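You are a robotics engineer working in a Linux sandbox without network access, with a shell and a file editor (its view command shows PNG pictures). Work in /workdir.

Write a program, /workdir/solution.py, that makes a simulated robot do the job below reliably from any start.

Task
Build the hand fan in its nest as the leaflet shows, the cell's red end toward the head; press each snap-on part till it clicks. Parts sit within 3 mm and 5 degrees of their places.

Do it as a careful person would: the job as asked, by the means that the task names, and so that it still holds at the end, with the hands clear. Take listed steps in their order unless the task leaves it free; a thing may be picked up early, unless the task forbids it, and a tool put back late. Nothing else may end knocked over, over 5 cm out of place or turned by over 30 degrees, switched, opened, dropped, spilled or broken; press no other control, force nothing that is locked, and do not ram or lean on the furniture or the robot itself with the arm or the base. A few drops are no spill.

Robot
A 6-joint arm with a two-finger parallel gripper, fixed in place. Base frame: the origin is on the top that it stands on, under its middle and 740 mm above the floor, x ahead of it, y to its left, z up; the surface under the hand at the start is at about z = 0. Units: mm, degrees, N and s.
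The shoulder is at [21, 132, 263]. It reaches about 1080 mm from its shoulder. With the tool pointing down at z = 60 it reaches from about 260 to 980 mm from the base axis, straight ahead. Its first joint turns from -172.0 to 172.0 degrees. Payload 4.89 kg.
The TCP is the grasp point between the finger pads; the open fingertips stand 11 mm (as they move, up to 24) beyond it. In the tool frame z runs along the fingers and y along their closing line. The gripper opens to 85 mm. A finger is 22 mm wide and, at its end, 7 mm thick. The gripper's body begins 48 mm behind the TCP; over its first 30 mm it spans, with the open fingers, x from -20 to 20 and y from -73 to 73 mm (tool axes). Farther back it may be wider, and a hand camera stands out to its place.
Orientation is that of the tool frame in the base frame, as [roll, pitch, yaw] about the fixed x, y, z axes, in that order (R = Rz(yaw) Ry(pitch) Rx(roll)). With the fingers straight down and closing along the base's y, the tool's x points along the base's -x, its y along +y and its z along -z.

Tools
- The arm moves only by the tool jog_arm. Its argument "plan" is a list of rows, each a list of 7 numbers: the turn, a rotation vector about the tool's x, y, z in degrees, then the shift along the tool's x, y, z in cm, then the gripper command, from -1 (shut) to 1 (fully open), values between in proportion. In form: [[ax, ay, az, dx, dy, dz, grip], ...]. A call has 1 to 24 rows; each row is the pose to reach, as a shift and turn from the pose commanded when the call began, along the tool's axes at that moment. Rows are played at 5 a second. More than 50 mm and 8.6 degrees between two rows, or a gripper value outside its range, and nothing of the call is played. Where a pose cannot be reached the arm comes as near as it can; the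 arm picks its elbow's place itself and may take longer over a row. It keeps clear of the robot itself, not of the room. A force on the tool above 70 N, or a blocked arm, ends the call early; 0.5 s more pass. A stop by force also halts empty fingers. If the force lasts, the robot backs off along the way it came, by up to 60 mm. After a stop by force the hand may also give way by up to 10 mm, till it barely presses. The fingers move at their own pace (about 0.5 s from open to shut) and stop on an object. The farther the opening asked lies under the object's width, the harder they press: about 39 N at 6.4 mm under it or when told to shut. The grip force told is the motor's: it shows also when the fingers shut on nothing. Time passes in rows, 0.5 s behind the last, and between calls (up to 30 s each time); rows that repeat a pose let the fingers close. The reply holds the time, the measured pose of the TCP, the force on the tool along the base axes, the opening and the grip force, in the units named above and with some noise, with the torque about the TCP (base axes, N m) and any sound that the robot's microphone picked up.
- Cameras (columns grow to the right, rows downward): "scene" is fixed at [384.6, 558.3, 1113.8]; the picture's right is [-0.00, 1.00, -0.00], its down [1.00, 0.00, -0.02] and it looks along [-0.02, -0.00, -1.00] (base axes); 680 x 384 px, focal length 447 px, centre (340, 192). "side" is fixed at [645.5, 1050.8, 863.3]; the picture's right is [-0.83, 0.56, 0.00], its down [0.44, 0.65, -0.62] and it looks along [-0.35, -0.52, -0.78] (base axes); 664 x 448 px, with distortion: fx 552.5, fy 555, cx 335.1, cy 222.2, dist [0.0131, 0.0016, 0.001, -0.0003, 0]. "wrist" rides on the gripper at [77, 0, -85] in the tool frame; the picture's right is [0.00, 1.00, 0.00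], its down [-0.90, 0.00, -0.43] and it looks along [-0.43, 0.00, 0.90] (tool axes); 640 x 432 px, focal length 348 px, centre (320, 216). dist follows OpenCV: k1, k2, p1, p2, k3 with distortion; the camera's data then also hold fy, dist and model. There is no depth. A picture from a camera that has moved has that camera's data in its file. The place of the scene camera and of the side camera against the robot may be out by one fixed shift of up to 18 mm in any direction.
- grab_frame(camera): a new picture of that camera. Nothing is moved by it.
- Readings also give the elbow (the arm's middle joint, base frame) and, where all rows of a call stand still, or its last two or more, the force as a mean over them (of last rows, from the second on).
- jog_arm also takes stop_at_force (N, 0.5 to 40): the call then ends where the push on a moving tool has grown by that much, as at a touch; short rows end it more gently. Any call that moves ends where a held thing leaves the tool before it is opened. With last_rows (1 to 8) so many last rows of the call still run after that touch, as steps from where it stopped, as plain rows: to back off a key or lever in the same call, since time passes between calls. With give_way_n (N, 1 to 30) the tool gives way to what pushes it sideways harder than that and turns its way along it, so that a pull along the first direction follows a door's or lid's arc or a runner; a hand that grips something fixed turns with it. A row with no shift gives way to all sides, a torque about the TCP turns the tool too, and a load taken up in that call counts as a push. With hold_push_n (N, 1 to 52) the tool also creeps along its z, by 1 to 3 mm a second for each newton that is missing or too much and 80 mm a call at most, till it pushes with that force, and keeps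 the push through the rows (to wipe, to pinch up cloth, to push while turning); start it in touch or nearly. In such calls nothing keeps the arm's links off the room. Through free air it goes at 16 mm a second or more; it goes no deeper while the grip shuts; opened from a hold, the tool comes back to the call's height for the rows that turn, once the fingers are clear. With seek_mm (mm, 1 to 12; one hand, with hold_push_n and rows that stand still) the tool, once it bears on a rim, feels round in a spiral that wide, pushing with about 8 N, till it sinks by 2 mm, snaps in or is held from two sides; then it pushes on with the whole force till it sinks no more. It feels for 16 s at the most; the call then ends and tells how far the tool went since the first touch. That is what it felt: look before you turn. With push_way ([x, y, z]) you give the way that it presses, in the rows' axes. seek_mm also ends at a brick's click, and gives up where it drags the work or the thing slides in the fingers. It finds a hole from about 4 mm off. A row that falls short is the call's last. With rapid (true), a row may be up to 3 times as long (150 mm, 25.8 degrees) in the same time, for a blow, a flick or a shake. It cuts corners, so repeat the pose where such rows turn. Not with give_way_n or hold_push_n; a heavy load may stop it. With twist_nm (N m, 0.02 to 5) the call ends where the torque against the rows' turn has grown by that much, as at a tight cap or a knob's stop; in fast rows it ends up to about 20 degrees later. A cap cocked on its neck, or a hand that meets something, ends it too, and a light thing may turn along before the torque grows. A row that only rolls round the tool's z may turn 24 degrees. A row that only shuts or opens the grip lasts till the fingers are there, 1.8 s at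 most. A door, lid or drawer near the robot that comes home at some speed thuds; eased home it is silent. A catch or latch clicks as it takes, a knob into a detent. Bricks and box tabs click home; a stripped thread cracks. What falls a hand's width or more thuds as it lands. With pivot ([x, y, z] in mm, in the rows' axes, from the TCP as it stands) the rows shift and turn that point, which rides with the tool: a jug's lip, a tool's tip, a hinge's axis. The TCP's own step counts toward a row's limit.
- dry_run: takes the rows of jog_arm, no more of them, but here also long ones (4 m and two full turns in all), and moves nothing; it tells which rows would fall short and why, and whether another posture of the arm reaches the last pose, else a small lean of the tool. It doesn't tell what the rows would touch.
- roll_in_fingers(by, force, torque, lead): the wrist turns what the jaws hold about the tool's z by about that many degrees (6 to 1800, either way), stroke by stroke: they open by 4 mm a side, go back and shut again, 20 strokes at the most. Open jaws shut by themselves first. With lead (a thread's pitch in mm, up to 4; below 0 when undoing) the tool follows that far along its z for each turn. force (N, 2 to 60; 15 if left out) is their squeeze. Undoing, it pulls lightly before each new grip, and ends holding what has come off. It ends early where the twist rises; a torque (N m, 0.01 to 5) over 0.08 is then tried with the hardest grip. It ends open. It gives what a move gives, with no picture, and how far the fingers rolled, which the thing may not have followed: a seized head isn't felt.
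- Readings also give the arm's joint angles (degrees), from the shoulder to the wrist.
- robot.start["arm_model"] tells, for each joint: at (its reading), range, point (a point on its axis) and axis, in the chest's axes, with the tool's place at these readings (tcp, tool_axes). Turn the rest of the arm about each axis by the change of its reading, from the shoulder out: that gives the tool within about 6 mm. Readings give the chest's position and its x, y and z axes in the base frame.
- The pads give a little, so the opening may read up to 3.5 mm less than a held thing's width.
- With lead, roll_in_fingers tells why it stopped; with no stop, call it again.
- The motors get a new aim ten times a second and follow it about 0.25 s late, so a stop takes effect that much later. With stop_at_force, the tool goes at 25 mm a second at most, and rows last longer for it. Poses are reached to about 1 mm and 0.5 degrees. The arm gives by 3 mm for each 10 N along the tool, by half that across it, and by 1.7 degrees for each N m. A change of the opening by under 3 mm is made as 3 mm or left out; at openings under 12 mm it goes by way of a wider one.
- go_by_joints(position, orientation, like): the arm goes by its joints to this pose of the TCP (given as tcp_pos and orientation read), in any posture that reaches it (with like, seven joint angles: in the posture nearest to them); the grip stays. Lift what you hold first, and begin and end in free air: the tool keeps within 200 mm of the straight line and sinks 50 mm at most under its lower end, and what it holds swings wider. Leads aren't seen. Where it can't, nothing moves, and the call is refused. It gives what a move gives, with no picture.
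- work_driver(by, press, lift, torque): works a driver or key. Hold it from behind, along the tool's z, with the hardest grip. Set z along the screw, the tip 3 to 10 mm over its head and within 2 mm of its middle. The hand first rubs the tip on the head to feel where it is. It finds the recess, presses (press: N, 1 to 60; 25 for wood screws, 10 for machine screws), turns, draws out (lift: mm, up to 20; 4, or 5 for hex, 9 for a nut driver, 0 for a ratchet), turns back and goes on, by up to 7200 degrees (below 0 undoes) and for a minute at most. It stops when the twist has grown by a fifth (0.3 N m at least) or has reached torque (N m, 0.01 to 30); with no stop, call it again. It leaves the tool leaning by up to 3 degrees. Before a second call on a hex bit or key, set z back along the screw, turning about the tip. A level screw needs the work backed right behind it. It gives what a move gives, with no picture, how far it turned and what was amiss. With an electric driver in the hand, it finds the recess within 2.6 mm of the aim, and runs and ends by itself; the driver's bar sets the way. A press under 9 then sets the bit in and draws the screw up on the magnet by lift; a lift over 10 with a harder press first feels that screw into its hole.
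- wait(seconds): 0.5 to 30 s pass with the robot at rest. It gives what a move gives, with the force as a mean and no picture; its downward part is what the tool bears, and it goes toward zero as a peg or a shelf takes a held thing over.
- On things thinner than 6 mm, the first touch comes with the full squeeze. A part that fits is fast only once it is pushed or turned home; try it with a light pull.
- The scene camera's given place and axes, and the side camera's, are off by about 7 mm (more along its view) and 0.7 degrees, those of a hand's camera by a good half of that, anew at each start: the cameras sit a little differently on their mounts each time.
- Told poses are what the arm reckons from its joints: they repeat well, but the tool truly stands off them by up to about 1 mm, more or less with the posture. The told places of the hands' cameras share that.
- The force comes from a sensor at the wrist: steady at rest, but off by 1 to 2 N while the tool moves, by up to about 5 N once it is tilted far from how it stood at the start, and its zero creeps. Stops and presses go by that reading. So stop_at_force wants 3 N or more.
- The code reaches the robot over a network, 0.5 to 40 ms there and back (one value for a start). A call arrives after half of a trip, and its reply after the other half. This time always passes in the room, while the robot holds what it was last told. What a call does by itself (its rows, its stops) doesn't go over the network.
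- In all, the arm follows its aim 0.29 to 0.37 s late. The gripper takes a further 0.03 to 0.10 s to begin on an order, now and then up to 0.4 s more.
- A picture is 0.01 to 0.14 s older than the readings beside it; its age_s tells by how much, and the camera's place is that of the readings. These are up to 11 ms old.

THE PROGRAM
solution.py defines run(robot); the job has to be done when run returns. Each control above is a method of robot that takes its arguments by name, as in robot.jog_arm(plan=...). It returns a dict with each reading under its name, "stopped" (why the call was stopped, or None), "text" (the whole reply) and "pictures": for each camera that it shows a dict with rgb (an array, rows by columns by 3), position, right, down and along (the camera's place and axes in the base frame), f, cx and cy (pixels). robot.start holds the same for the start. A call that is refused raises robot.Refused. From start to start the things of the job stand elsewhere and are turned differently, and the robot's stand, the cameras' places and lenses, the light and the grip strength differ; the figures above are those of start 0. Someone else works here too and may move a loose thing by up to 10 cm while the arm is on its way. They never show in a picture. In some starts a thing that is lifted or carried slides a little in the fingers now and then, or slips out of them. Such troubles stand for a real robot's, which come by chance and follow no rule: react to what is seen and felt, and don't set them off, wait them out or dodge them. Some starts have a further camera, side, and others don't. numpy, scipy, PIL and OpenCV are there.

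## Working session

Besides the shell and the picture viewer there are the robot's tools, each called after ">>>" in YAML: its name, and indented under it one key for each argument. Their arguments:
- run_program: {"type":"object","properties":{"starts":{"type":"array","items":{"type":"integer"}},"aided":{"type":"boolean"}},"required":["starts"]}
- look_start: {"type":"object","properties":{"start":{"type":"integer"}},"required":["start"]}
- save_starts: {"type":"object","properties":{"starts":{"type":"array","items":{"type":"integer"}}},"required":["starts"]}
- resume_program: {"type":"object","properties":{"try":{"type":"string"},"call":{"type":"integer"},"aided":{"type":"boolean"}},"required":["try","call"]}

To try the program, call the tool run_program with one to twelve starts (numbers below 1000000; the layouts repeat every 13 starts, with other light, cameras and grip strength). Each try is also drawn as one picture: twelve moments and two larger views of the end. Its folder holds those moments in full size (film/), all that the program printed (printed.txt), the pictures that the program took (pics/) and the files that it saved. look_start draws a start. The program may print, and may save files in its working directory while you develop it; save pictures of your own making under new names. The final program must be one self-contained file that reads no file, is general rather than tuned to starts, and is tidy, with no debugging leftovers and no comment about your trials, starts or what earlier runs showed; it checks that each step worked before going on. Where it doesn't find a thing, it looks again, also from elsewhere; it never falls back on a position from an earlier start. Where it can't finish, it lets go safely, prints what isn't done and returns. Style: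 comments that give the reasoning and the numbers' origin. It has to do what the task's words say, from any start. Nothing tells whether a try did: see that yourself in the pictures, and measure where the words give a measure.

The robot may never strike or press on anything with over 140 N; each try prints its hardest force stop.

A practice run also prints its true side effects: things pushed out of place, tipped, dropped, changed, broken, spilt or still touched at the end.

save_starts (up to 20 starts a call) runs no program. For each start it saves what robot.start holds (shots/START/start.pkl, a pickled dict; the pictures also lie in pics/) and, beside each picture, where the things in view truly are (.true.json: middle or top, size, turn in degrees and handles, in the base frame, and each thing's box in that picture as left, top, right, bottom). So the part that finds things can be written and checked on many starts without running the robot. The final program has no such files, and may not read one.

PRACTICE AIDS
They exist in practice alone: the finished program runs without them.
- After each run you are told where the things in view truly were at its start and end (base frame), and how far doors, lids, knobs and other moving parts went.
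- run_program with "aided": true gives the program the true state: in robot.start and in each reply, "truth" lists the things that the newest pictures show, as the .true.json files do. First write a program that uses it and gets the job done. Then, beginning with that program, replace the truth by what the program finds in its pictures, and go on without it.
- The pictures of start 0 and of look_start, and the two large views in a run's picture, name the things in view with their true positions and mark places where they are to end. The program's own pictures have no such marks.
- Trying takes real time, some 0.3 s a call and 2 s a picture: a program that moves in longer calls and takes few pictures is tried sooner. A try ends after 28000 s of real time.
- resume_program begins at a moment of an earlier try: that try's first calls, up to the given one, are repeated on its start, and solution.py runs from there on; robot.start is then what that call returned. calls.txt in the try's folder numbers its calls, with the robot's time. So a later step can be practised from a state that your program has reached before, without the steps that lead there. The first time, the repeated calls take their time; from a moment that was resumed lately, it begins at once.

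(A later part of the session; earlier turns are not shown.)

>>> run_program:
  starts: [136,137,138,146,154,157]

```text
start 136: the program ran to its end; ended at 775 s after 597 calls; force stops 0; side effects: none; picture: runs/060_start136/film.png
truly, at the start (base frame, mm): rear shell middle [379.0, 543.0, 22.0], turned -60.0 degrees; circuit board middle [418.0, 398.0, 3.0], turned 79.0 degrees; fan motor middle [113.0, 437.0, 12.0], turned -13.0 degrees; small rotor middle [437.0, 321.0, 8.0], turned 3.0 degrees; battery cell middle [389.0, 730.0, 15.0], turned 55.0 degrees; handle cover middle [154.0, 691.0, 10.0], turned 67.0 degrees; speed knob middle [235.0, 682.0, 5.0], turned -47.0 degrees; tail loop middle [315.0, 144.0, 12.0], turned -17.0 degrees; front guard middle [211.0, 826.0, 6.0], turned -21.0 degrees; hub cap middle [514.0, 880.0, 5.0], turned -56.0 degrees; hand fan leaflet middle [-32.0, 546.0, 133.0], turned 88.0 degrees
truly, at the end (base frame, mm): rear shell middle [217.0, 550.0, 33.0], turned 90.0 degrees; circuit board middle [226.0, 549.0, 35.0], turned 90.0 degrees; fan motor middle [170.0, 550.0, 29.0], turned -13.0 degrees; small rotor middle [170.0, 551.0, 41.0], turned 4.0 degrees; battery cell middle [267.0, 550.0, 33.0], turned 90.0 degrees; handle cover middle [261.0, 550.0, 45.0], turned 90.0 degrees; speed knob middle [241.0, 550.0, 54.0], turned -47.0 degrees; tail loop middle [317.0, 550.0, 35.0], turned 90.0 degrees; front guard middle [170.0, 550.0, 57.0], turned -21.0 degrees; hub cap middle [170.0, 550.0, 60.0], turned -56.0 degrees; shell rest middle [249.0, 380.0, 8.0], turned 90.0 degrees; hand fan leaflet middle [-32.0, 546.0, 133.0], turned 88.0 degrees; cell holder middle [376.0, 711.0, 7.0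], turned 55.0 degrees
The fan is built.

start 137: the program ran to its end; ended at 1067 s after 739 calls; force stops 0; side effects: none; picture: runs/060_start137/film.png
truly, at the start (base frame, mm): rear shell middle [333.0, 343.0, 20.0], turned -95.0 degrees; circuit board middle [67.0, 780.0, 3.0], turned -6.0 degrees; fan motor middle [292.0, 452.0, 12.0], turned -39.0 degrees; small rotor middle [220.0, 119.0, 8.0], turned -60.0 degrees; battery cell middle [223.0, 790.0, 15.0], turned 93.0 degrees; handle cover middle [351.0, 826.0, 10.0], turned -95.0 degrees; speed knob middle [405.0, 773.0, 5.0], turned 122.0 degrees; tail loop middle [128.0, 267.0, 12.0], turned -25.0 degrees; front guard middle [67.0, 689.0, 7.0], turned 68.0 degrees; hub cap middle [279.0, 596.0, 5.0], turned -54.0 degrees; hand fan leaflet middle [-134.0, 481.0, 133.0], turned 87.0 degrees; shell rest middle [149.0, 380.0, 8.0], turned 90.0 degrees
truly, at the end (base frame, mm): rear shell middle [117.0, 550.0, 33.0], turned 90.0 degrees; circuit board middle [126.0, 550.0, 35.0], turned 90.0 degrees; fan motor middle [70.0, 550.0, 29.0], turned -38.0 degrees; small rotor middle [69.0, 550.0, 41.0], turned 77.0 degrees; battery cell middle [167.0, 550.0, 34.0], turned 90.0 degrees; handle cover middle [161.0, 550.0, 45.0], turned 90.0 degrees; speed knob middle [141.0, 550.0, 54.0], turned 122.0 degrees; tail loop middle [217.0, 550.0, 36.0], turned 90.0 degrees; front guard middle [70.0, 550.0, 57.0], turned 68.0 degrees; hub cap middle [70.0, 550.0, 61.0], turned -58.0 degrees; shell rest middle [149.0, 380.0, 8.0], turned 90.0 degrees; hand fan leaflet middle [-134.0, 481.0, 133.0], turned 87.0 degrees; cell holder middle [225.0, 767.0, 7.0], turned 93.0 degrees
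rotor: stopped in row 24: the held thing left the tool; the commanded pose is now the measured one
board: the board is no longer where it was seen
The fan is built.

start 138: the program ran to its end; ended at 796 s after 614 calls; force stops 0; side effects: none; picture: runs/060_start138/film.png
truly, at the start (base frame, mm): rear shell middle [172.0, -620.0, 23.0], turned 163.0 degrees; circuit board middle [426.0, -524.0, 3.0], turned 165.0 degrees; fan motor middle [292.0, -893.0, 12.0], turned -67.0 degrees; small rotor middle [452.0, -609.0, 8.0], turned -73.0 degrees; battery cell middle [344.0, -248.0, 15.0], turned 60.0 degrees; handle cover middle [488.0, -227.0, 10.0], turned -165.0 degrees; speed knob middle [227.0, -319.0, 5.0], turned -8.0 degrees; tail loop middle [236.0, -809.0, 12.0], turned 121.0 degrees; front guard middle [395.0, -84.0, 6.0], turned 171.0 degrees; hub cap middle [168.0, -314.0, 5.0], turned 129.0 degrees; cell holder middle [333.0, -267.0, 7.0], turned 60.0 degrees; shell rest middle [249.0, -620.0, 8.0], turned 90.0 degrees
truly, at the end (base frame, mm): rear shell middle [218.0, -450.0, 33.0], turned 90.0 degrees; circuit board middle [227.0, -450.0, 35.0], turned 90.0 degrees; fan motor middle [170.0, -450.0, 29.0], turned -60.0 degrees; small rotor middle [171.0, -449.0, 41.0], turned -68.0 degrees; battery cell middle [267.0, -449.0, 33.0], turned 90.0 degrees; handle cover middle [261.0, -449.0, 45.0], turned 91.0 degrees; speed knob middle [241.0, -450.0, 54.0], turned -8.0 degrees; tail loop middle [317.0, -449.0, 35.0], turned 91.0 degrees; front guard middle [170.0, -450.0, 57.0], turned 171.0 degrees; hub cap middle [170.0, -450.0, 60.0], turned 129.0 degrees; shell rest middle [249.0, -620.0, 8.0], turned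 90.0 degrees; cell holder middle [333.0, -268.0, 7.0], turned 60.0 degrees; hand fan leaflet middle [10.0, -591.0, 133.0], turned 89.0 degrees
board: the board lies the other way round
The fan is built.

start 146: the program ran to its end; ended at 944 s after 664 calls; force stops 0; side effects: none; picture: runs/060_start146/film.png
truly, at the start (base frame, mm): rear shell middle [249.0, -405.0, 26.0], turned -40.0 degrees; circuit board middle [172.0, -837.0, 3.0], turned -90.0 degrees; fan motor middle [323.0, -218.0, 12.0], turned 59.0 degrees; small rotor middle [274.0, -110.0, 8.0], turned 131.0 degrees; battery cell middle [171.0, -677.0, 15.0], turned -104.0 degrees; handle cover middle [332.0, -647.0, 10.0], turned 74.0 degrees; speed knob middle [434.0, -714.0, 5.0], turned -39.0 degrees; tail loop middle [190.0, -144.0, 12.0], turned -155.0 degrees; front guard middle [372.0, -800.0, 6.0], turned 98.0 degrees; hub cap middle [273.0, -831.0, 5.0], turned -145.0 degrees; hand fan leaflet middle [560.0, -440.0, 133.0], turned -84.0 degrees; shell rest middle [301.0, -330.0, 8.0], turned -90.0 degrees
truly, at the end (base frame, mm): rear shell middle [332.0, -500.0, 33.0], turned -90.0 degrees; circuit board middle [324.0, -500.0, 35.0], turned -90.0 degrees; fan motor middle [380.0, -500.0, 29.0], turned -121.0 degrees; small rotor middle [380.0, -501.0, 41.0], turned -175.0 degrees; battery cell middle [283.0, -500.0, 33.0], turned -90.0 degrees; handle cover middle [289.0, -500.0, 45.0], turned -90.0 degrees; speed knob middle [309.0, -500.0, 54.0], turned 141.0 degrees; tail loop middle [233.0, -500.0, 35.0], turned -90.0 degrees; front guard middle [380.0, -500.0, 57.0], turned -82.0 degrees; hub cap middle [380.0, -500.0, 60.0], turned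 35.0 degrees; shell rest middle [301.0, -330.0, 8.0], turned -90.0 degrees; cell holder middle [177.0, -655.0, 7.0], turned -104.0 degrees; hand fan leaflet middle [560.0, -440.0, 133.0], turned -84.0 degrees
shell: the shell has slid in the fingers
rotor: stopped in row 14: the held thing left the tool; the commanded pose is now the measured one
The fan is built.

start 154: the program ran to its end; ended at 892 s after 663 calls; force stops 0; side effects: none; picture: runs/060_start154/film.png
truly, at the start (base frame, mm): rear shell middle [588.0, -129.0, 22.0], turned -10.0 degrees; circuit board middle [85.0, -228.0, 3.0], turned -89.0 degrees; fan motor middle [799.0, -167.0, 12.0], turned 121.0 degrees; small rotor middle [798.0, -243.0, 8.0], turned 7.0 degrees; battery cell middle [326.0, -191.0, 15.0], turned 172.0 degrees; handle cover middle [247.0, -220.0, 10.0], turned 0.0 degrees; speed knob middle [413.0, -390.0, 5.0], turned 144.0 degrees; tail loop middle [753.0, -111.0, 12.0], turned 149.0 degrees; front guard middle [302.0, -361.0, 7.0], turned -124.0 degrees; hub cap middle [174.0, -328.0, 5.0], turned 143.0 degrees; hand fan leaflet middle [566.0, -562.0, 133.0], turned -175.0 degrees; cell holder middle [348.0, -195.0, 7.0], turned 172.0 degrees
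truly, at the end (base frame, mm): rear shell middle [500.0, -333.0, 33.0], turned -180.0 degrees; circuit board middle [499.0, -324.0, 35.0], turned -180.0 degrees; fan motor middle [500.0, -380.0, 29.0], turned -148.0 degrees; small rotor middle [501.0, -381.0, 41.0], turned -122.0 degrees; battery cell middle [500.0, -283.0, 33.0], turned 180.0 degrees; handle cover middle [500.0, -289.0, 45.0], turned -180.0 degrees; speed knob middle [500.0, -309.0, 54.0], turned -125.0 degrees; tail loop middle [500.0, -233.0, 36.0], turned -180.0 degrees; front guard middle [500.0, -380.0, 57.0], turned -34.0 degrees; hub cap middle [500.0, -380.0, 60.0], turned -33.0 degrees; cell holder middle [348.0, -194.0, 7.0], turned 172.0 degrees; shell rest middle [670.0, -301.0, 8.0], turned 180.0 degrees; hand fan leaflet middle [566.0, -562.0, 133.0], turned -175.0 degrees
rotor: stopped in row 22: the held thing left the tool; the commanded pose is now the measured one
cap: stopped in row 8: the held thing left the tool; the commanded pose is now the measured one
The fan is built.

start 157: the program ran to its end; ended at 1100 s after 735 calls; force stops 0; side effects: none; picture: runs/060_start157/film.png
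truly, at the start (base frame, mm): rear shell middle [405.0, -42.0, 23.0], turned -69.0 degrees; circuit board middle [777.0, -448.0, 3.0], turned 113.0 degrees; fan motor middle [352.0, 98.0, 12.0], turned -170.0 degrees; small rotor middle [198.0, 54.0, 8.0], turned 135.0 degrees; battery cell middle [653.0, -418.0, 15.0], turned -57.0 degrees; handle cover middle [681.0, -296.0, 10.0], turned -121.0 degrees; speed knob middle [839.0, -423.0, 5.0], turned -144.0 degrees; tail loop middle [380.0, -298.0, 12.0], turned -138.0 degrees; front guard middle [425.0, -411.0, 6.0], turned 59.0 degrees; hub cap middle [747.0, -210.0, 5.0], turned -102.0 degrees; hand fan leaflet middle [787.0, 7.0, 133.0], turned -46.0 degrees; shell rest middle [404.0, -108.0, 8.0], turned -15.0 degrees; cell holder middle [641.0, -399.0, 7.0], turned -57.0 degrees
truly, at the end (base frame, mm): rear shell middle [588.0, -189.0, 33.0], turned -45.0 degrees; circuit board middle [582.0, -195.0, 35.0], turned -45.0 degrees; fan motor middle [622.0, -156.0, 29.0], turned 54.0 degrees; small rotor middle [621.0, -155.0, 41.0], turned 84.0 degrees; battery cell middle [553.0, -224.0, 34.0], turned -46.0 degrees; handle cover middle [558.0, -220.0, 45.0], turned -45.0 degrees; speed knob middle [572.0, -205.0, 54.0], turned 81.0 degrees; tail loop middle [518.0, -259.0, 35.0], turned -46.0 degrees; front guard middle [622.0, -156.0, 57.0], turned -77.0 degrees; hub cap middle [622.0, -156.0, 60.0], turned 126.0 degrees; shell rest middle [404.0, -108.0, 8.0], turned -15.0 degrees; cell holder middle [640.0, -399.0, 7.0], turned -57.0 degrees; hand fan leaflet middle [787.0, 7.0, 133.0], turned -46.0 degrees
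rotor: stopped in row 5: the held thing left the tool; the commanded pose is now the measured one
tail: the tail has slid in the fingers
The fan is built.
```

```bash
cd /workdir; ls; cat mk.sh; ls src; wc -l src/*
```

```text
dev
mk.sh
old
pics
runs
shots
solution.py
src
start0
#!/bin/bash
# mk.sh [dev]  -> solution.py
cd /workdir
if [ "$1" = dev ]; then cat src/[a-z]_*.py dev/wrap.py $2 > solution.py; else cat src/[a-z]_*.py > solution.py; fi
python3 -c "import ast;ast.parse(open('/workdir/solution.py').read())" && wc -l solution.py
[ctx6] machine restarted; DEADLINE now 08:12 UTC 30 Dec
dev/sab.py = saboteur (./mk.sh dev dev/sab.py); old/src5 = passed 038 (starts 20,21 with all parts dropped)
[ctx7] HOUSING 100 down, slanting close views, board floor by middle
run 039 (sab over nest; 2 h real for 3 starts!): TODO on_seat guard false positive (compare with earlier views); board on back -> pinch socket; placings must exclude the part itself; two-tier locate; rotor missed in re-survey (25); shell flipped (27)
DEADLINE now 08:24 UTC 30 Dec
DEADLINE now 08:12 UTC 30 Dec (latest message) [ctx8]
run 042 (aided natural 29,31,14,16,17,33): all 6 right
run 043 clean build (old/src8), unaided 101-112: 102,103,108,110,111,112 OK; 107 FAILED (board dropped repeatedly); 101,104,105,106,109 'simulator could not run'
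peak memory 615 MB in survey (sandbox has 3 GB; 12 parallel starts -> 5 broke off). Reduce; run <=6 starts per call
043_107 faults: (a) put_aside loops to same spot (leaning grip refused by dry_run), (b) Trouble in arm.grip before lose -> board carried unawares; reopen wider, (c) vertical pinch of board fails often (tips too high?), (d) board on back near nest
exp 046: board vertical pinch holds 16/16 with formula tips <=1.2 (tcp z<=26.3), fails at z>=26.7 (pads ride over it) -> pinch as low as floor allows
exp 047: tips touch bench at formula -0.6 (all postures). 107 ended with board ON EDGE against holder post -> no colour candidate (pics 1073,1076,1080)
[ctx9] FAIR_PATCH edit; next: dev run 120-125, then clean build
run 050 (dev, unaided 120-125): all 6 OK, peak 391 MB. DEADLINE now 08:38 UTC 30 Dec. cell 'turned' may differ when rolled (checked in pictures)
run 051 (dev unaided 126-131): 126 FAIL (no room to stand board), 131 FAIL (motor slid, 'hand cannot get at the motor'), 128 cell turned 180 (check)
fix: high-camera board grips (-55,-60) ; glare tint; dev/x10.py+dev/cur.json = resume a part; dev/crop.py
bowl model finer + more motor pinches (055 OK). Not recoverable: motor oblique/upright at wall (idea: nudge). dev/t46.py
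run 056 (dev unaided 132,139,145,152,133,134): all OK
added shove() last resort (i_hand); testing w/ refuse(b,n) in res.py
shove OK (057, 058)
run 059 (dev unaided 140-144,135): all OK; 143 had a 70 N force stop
a_geo.py
b_shape.py
c_models.py
d_vision.py
e_arm.py
f_room.py
g_find.py
h_job.py
i_hand.py
j_build.py
    87 src/a_geo.py
    96 src/b_shape.py
   127 src/c_models.py
   263 src/d_vision.py
   198 src/e_arm.py
   125 src/f_room.py
   176 src/g_find.py
   310 src/h_job.py
   280 src/i_hand.py
   255 src/j_build.py
  1917 total
```

```bash
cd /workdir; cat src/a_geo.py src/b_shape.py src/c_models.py
```

```text
"""Builds the hand fan in its nest, in the leaflet's order.

The hand camera is first calibrated against the nest, and all things are found by fitting models of their edges to
its pictures. Each part is measured again from close by, picked up, measured in the fingers in one picture with the
shell, and pressed home till the microphone hears it click. The shell and the board, which only rest in their places,
are checked in pictures. A part that is moved, slides in the fingers or falls is looked for, set right and taken again.
"""
import collections
import contextlib
import copy
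import functools
import itertools

import cv2
import numpy as np
from scipy.spatial import ConvexHull
from scipy.spatial.transform import Rotation

# ---------------------------------------------------------------- geometry
# Poses are 4 x 4 matrices; lengths are in mm and angles in degrees.

X, Y, Z = np.eye(3)
inv = np.linalg.inv
norm = np.linalg.norm


def unit(v):
    return np.asarray(v, float) / norm(v)


def pose(place=(0, 0, 0), axes=np.eye(3)):
    T = np.eye(4)
    T[:3, :3], T[:3, 3] = axes, place
    return T


def shift(x=0, y=0, z=0):
    return pose((x, y, z))


def turn(axis, degrees):
    return pose(axes=Rotation.from_rotvec(unit(axis) * degrees, degrees=True).as_matrix())


def nudge(six):
    """The pose for a shift (first three numbers) and a rotation vector (last three)."""
    return pose(six[:3], Rotation.from_rotvec(six[3:], degrees=True).as_matrix())


def six_of(T):
    return np.r_[T[:3, 3], Rotation.from_matrix(T[:3, :3]).as_rotvec(degrees=True)]


def apply(T, points):
    return np.asarray(points, float) @ T[:3, :3].T + T[:3, 3]


def at(T):
    return T[:3, 3].copy()


def heading(degrees):
    return np.array([np.cos(np.radians(degrees)), np.sin(np.radians(degrees)), 0])


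def bearing(v):
    return np.degrees(np.arctan2(v[1], v[0]))


def slope(v):
    """The angle between a direction and straight up."""
    return np.degrees(np.arctan2(norm(v[:2]), v[2]))


def flat(place, yaw, z=0):
    """The upright pose at height z over or under a place."""
    return shift(place[0], place[1], z) @ turn(Z, yaw)


def apart(A, B):
    """Distance and angle between two poses."""
    six = six_of(inv(A) @ B)
    return norm(six[:3]), norm(six[3:])


DOWN = turn(X, 180)  # fingers straight down, closing along y, the camera on the +x side


# ---------------------------------------------------------------- shapes

def rectangle(x0, x1, y0, y1, z):
    return np.array([(x0, y0, z), (x1, y0, z), (x1, y1, z), (x0, y1, z)], float)


def box(x0, x1, y0, y1, z0, z1):
    return np.vstack([rectangle(x0, x1, y0, y1, z0), rectangle(x0, x1, y0, y1, z1)])


def circle(radius, z, x=0, y=0):
    sides = int(np.clip(3 * radius, 12, 64))
    # Widened so that the middles of the sides, where edges are sampled, lie on the circle.
    radius = radius / np.cos(np.pi / sides)
    return np.array([radius * heading(360 * k / sides) + (x, y, z) for k in range(sides)])


def cylinder(radius, z0, z1, x=0, y=0):
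    return np.vstack([circle(radius, z0, x, y), circle(radius, z1, x, y)])


def faces(corners):
    """The planes that bound the convex hull of the corners."""
    return np.unique(ConvexHull(corners).equations.round(5), axis=0)


def hidden(points, eye, solids):
    """Which points lie in, or seen from the eye behind, one of the convex solids."""
    result = np.zeros(len(points), bool)
    for planes in solids:
        # Each solid is shrunk by 0.15 mm so that it does not hide its own edges.
        a = points @ planes[:, :3].T + planes[:, 3] + 0.15
        b = planes[:, :3] @ eye + planes[:, 3] + 0.15
        crossing = a / np.where(a == b, 1e-9, a - b)
        enters = np.where(a > 0, np.where(b < a, crossing, 9), 0).max(1)
        leaves = np.where((b > 0) & (b > a), crossing, 1).min(1)
        result |= enters < leaves
    return result


class Shape:
    """A thing's edges, sampled at a spacing, and the room that it takes.

    solids are convex pieces, given by their corners, whose edges show; marks and undersides are loops of edges on
    faces that look up and down; screens only hide edges. The room is that of the solids and screens, or the bulk.
    """

    def __init__(self, spacing, solids=(), marks=(), screens=(), undersides=(), bulk=()):
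        samples = []

        def edge(a, b, left, right, sharp):
            count = max(1, round(norm(b - a) / spacing))
            for k in range(count):
                samples.append([*(a + (b - a) * (k + 0.5) / count), *unit(b - a), *left, *right, sharp])

        for corners in solids:
            hull = ConvexHull(corners)
            normals = hull.equations[:, :3]
            for i, j in ((i, j) for i, row in enumerate(hull.neighbors) for j in row if i < j):
                if normals[i] @ normals[j] < 0.99999:
                    a, b = corners[np.intersect1d(hull.simplices[i], hull.simplices[j])]
                    # Two faces that both show differ enough in shade only at a bend of over 50 degrees.
                    edge(a, b, normals[i], normals[j], normals[i] @ normals[j] < 0.64)
        for loops, normal in ((marks, Z), (undersides, -Z)):
            for a, b in (side for loop in loops for side in zip(loop, np.roll(loop, -1, axis=0))):
                edge(a, b, normal, normal, True)
        self.samples = np.array(samples)
        self.solids = [faces(corners) for corners in (*solids, *screens)]
        self.bodies = list(bulk) or [*solids, *screens]
        self.corners = np.vstack(self.bodies)
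        self.middle = (self.corners.min(0) + self.corners.max(0)) / 2
        self.radius = norm(self.corners - self.middle, axis=1).max()

    def placed(self, T):
        return [apply(T, body) for body in self.bodies]

    def plus(self, other, T):
        """This shape with another fixed to it at the pose T."""
        both = copy.copy(self)
        points, *directions, sharp = np.split(other.samples, [3, 6, 9, 12], axis=1)
        moved = np.hstack([apply(T, points), *(d @ T[:3, :3].T for d in directions), sharp])
        both.samples = np.vstack([self.samples, moved])
        both.solids = self.solids + [planes @ inv(T) for planes in other.solids]
        both.bodies = self.bodies + other.placed(T)
        both.corners = np.vstack(both.bodies)
        return both

    def edges(self, eye):
        """Points and directions of the edges that show from the eye (in the shape's frame)."""
        points, tangents, left, right, sharp = np.split(self.samples, [3, 6, 9, 12], axis=1)
        first, second = (((eye - points) * n).sum(1) > 0 for n in (left, right))
        shows = (first != second) | (first & (sharp[:, 0] > 0))
        shows[shows] = ~hidden(points[shows], eye, self.solids)
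        return points[shows], tangents[shows]


# ---------------------------------------------------------------- the things
# Sizes were measured in calibrated pictures. Unless noted, a thing's origin is the middle of its
# underside, z is up, and x points toward the fan's head once the thing is fitted.

def extruded(x0, x1, profile):
    """A bar along x whose cross-section is the (y, z) profile and its mirror image."""
    return np.array([(x, sign * y, z) for x in (x0, x1) for sign in (1, -1) for y, z in profile])


def chamfered(radius, z0, z1, chamfer, x=0):
    return np.vstack([cylinder(radius, z0, z1 - chamfer, x), circle(radius - chamfer, z1, x)])


# The robot's own slab, pedestal and pole, in the base frame.
STAND = Shape(50, [box(-110, 150, -215, 130, 68, 104), cylinder(100, 0, 68, 30)])
POLE = cylinder(30, 104, 700, -70, -170)
# Nest: origin on the bench under the ring's centre.
NEST_TOP = 12.2
NEST_PIECES = [box(-185, 59.8, -64.7, 64.7, 0, NEST_TOP), cylinder(50, NEST_TOP, 22.2),
               box(-67, -53, -18.3, 18.3, NEST_TOP, 23)]
NEST = Shape(3, NEST_PIECES, bulk=NEST_PIECES + [box(-135, -122, 18 * s, 28 * s, 0, 33) for s in (1, -1)])
# Leaflet: origin at the middle of its front foot; it leans back, toward +x, by 35 degrees.
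LEAFLET = Shape(6, marks=[np.array([(0, -210, 1), (0, 210, 1), (185, 210, 265), (185, -210, 265)])],
                bulk=[box(0.7 * (z - 12), 193, -210, 210, 0, z) for z in range(12, 277, 12)])
REST = Shape(3, [box(-101, 101, -52, 52, 0, 6), box(-76, -64, -22, 22, 6, 16.5)])
# Shell: origin under the head's centre. Its rim and the top of its handle are what shows well. The head is a bowl:
# a flat floor with the motor's cup, a slope (two rings of wedges) and an upright wall (a third).
BOWL = [np.array([r * heading(a + side) + z * Z for side in (0, 15) for r, z in section])
        for section in ([(31, 0), (36, 0), (36, 10)], [(36, 0), (36, 10), (41, 20), (41, 8)],
                        [(41, 8), (41, 43), (46, 43)]) for a in range(0, 360, 15)]
BOWL += [cylinder(31, 0, 4.5), cylinder(15.4, 4.5, 8.5)]
TROUGH = [box(-135, -44, -18.1, 18.1, 11, 15), box(-140, -133, -18.1, 18.1, 11, 26),
          *(box(-135, -44, 16.3 * s, 18.1 * s, 11, 26) for s in (1, -1))]
SHELL = Shape(2, [np.vstack([circle(46.1, 42.6), circle(46, 37.4)])],
              [circle(40.9, 43.4), rectangle(-135.3, -47, -18.1, 18.1, 26.1),
               rectangle(-133.2, -47, -16.3, 16.3, 26.1)],
              [cylinder(44, 14, 41.9)], bulk=BOWL + TROUGH)
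MOTOR = Shape(1, [np.vstack([circle(11.6, 0), circle(11.95, 15.8)]), cylinder(1, 17, 24)], [circle(3.15, 16.7)])
BLADE = np.array([(-2.3, 10.9, 8.9), (-8, 18.5, 9), (-11.6, 23.7, 9), (-12.4, 27.8, 9), (-11.3, 32.3, 9),
                  (-6.9, 33.4, 7.7), (0, 34.3, 5.4), (7.6, 33, 3.3), (12.2, 27.7, 2.6), (13.6, 20.7, 2.6),
                  (11.4, 14.8, 2.6), (7, 8.4, 2.2)])
BLADES, HUB = [apply(turn(Z, 72 * k), BLADE) for k in range(5)], chamfered(10.9, 0, 17.5, 0.9)
ROTOR = Shape(1.5, [], BLADES + [circle(10, 17.5)], [HUB], BLADES + [circle(10.9, 0)], [HUB, cylinder(34.5, 2, 9.2)])
# Board: upright, its chamfered edge down and its components toward -x.
SOCKET = box(-4, -0.8, -4.25, 4.25, 11.2, 17.6)
BOARD = Shape(1, [extruded(-0.8, 0.8, [(12, 0), (13, 1), (13, 19.8)]), SOCKET], screens=[box(-5, -0.8, -8, 8, 2, 8)])
# Of a board that stands in a slot, only the top edge and the socket under it show clearly.
BOARD_TOP = Shape(1, [SOCKET], [rectangle(-0.8, 0.8, -13, 13, 19.8)], BOARD.bodies[:1])
# Cell: origin at its centre, the red end toward +x.
CELL = Shape(1.5, [apply(turn(Y, 90), chamfered(9.1, 19, 32.5, 0.5)),
                   apply(turn(Y, -90), chamfered(9.1, -19, 32.5, 0.5))])
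COVER = Shape(1.5, [extruded(-44.4, 44.4, [(18.1, 3.4), (18.1, 9), (16, 12.8), (11.3, 14.8)]),
                    chamfered(3, 14.8, 20.5, 0.6, 20.1)], [circle(0.9, 14.8, 2.1, y) for y in (-5, 0, 5)],
              undersides=[rectangle(-42.7, 44.4, -15.5, 15.5, 1)])
KNOB = Shape(1, [cylinder(8.1, 0, 9.3)], undersides=[circle(3.4, 0)])
# Tail loop: origin under the slotted face.
TAIL = Shape(1.2, [extruded(-10.1, 0, [(17, 0), (17, 19.9), (11.7, 24.3)]), box(-23.5, -18.4, -16.6, 16.6, 0, 8),
                   *(box(-18.4, -10.1, 13.6 * s, 16.6 * s, 0, 8) for s in (1, -1)), box(-0.1, 0, -3.3, 3.3, 0, 14)])
GUARD = Shape(2, [cylinder(40.2, 0.9, 3.9)], [circle(36.9, 3.9), circle(15.3, 3.7), circle(11, 12.9)],
              [chamfered(12, 3.7, 12.9, 1)], [circle(36.9, 0.9), circle(15.3, 0.9)])
CAP = Shape(1.2, [cylinder(16.1, 0, 10.3)], undersides=[circle(12.3, 0)])
# Cell holder: its slot for the board runs along x through two pairs of posts; four more posts keep the cell.
HOLDER = Shape(1.5, [box(-50, 50, -40, 40, 0, 6.2)]
               + [box(x, x + 5.3, 1.1 * s, 4 * s, 6.2, 14.3) for x in (-42, -15.2) for s in (1, -1)],
               screens=[box(x, x + 2.5, 21 * s, 27.5 * s, 6.2, 14.3) for x in (11, 32) for s in (1, -1)])
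SLOTS = [shift(-26, 0, 6.2) @ turn(Z, side) for side in (90, -90)]

# How the loose things lie about: their colour and the height at which most of it shows, the turn after which they
# look the same (0: any), their pose over a level frame, how far they may be off it in height, roll and pitch, the
# piece that has the colour, if not all of it has, and how far they can tip over when they fall.
Look = collections.namedtuple('Look', 'shape colour height period lying play patch tumble',
                              defaults=(shift(), (0.15, 0, 0), None, 180))
LOOKS = dict(
    # The shell may lie on the bench, on its rest or half on each.
    shell=Look(SHELL, 'grey', 33, 360, shift(z=2) @ turn(Y, -2), (3, 3, 4), tumble=30),
    rest=Look(REST, 'blue', 6, 360, tumble=0),
    holder=Look(HOLDER, 'blue', 6, 360, tumble=0),
    # The cell's sleeve is as green as the bench, so the cell is sought by its red end.
    cell=Look(CELL, 'red', 18, 360, shift(-25.75, 0, 9.2), patch=CELL.bodies[0]),
    rotor=Look(ROTOR, 'blue', 7, 72),
    knob=Look(KNOB, 'blue', 6, 0),
    guard=Look(GUARD, 'grey', 4, 0),
    cover=Look(COVER, 'grey', 10, 360),
    cap=Look(CAP, 'grey', 6, 0),
    motor=Look(MOTOR, 'grey', 10, 0),
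    tail=Look(TAIL, 'grey', 12, 360),
    # The board lies on its components, its top edge toward +x.
    board=Look(BOARD, 'green', 6, 360, shift(z=5.4) @ turn(Y, 4.5) @ turn(Z, 180) @ turn(Y, -90) @ shift(z=-10)))
BOARD_ON_BACK = shift(z=0.8) @ turn(Y, 90) @ shift(z=-10)
STANDING_BOARD = Look(BOARD_TOP, 'grey', 18, 360, patch=rectangle(-4, -0.8, -4.25, 4.25, 17.6))

# The parts in the leaflet's order. x, tips: where on the part the fingertips go, so that they stay clear of the
# shell; width: what the pads hold there; top: the height of the face to press on; seat: the part's pose in the
# shell (the shell's in the nest); mouth: its height there where it first comes near anything on the way down.
Part = collections.namedtuple('Part', 'x tips width top seat mouth')
PARTS = dict(
    shell=Part(-85, 13, 36.2, None, shift(0, 0, NEST_TOP), 24),
    motor=Part(0, 7, 23.9, 16, shift(0, 0, 4.5), 11),
    rotor=Part(0, 9.5, 21.6, 17.5, shift(0, 0, 21), 32),
    board=Part(-5, 13.5, 26, None, shift(-53.9, 0, 12.9), 26),
    cell=Part(0, -2, 18.2, 9.1, shift(-96.5, 0, 21.5), 33),
    cover=Part(0, 3.5, 36.2, 14.8, shift(-90.9, 0, 22.3), 31),
    knob=Part(0, 2.5, 15.8, 9.3, shift(-70.8, 0, 36.4), 43),
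    tail=Part(-12, 4, 34.4, 24.3, shift(-135.8, 0, 11), 37),
    guard=Part(0, 5.5, 24, 12.9, shift(0, 0, 39.1), 44),
    cap=Part(0, 2.5, 31.8, 10.3, shift(0, 0, 42.1), 52))


def all_round(z, width):
    return [(shift(z=z) @ turn(Z, yaw), width) for yaw in range(0, 180, 15)]


# Where a part can be pinched, however it lies: poses whose y axis runs from pad to pad, and the width there.
PINCHES = dict(
    shell=[(shift(x, 0, 20), 36.2) for x in (-85, -70, -105)],
    motor=all_round(8, 23.9) + all_round(13, 23.9) + all_round(3, 23.5)  # or by its end faces, beside the shaft
    + [(shift(z=8) @ turn(Z, yaw) @ shift(7) @ turn(X, 90), 16) for yaw in range(0, 360, 30)],
    rotor=all_round(14, 21.6) + all_round(6, 68),
    board=[(shift(z=z), 26) for z in (10, 4, 16)] + [(shift(0, y, 10) @ turn(X, 90), 19.8) for y in (0, -8, 8)]
    + [(shift(-3.4, 0, 14.4), 8.5), (shift(-3.4, 0, 9.8) @ turn(X, 90), 15.6)],
    cell=[(shift(x) @ turn(X, roll), 18.2) for x in (0, -15, 15) for roll in (0, 20, -20)],
    cover=[(shift(x, 0, 7), 36.2) for x in (0, -25, 30)] + [(shift(-10, 0, 7.4) @ turn(X, 90), 14.8)],
    knob=all_round(4.7, 15.8),
    tail=[(shift(-5, 0, 10), 34.4), (shift(-17, 0, 4), 33.2), (shift(-11.75, 0, 4) @ turn(Z, 90), 23.5)],
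    guard=all_round(9, 24) + all_round(2.4, 80.4),
    cap=all_round(5.2, 31.8))
```

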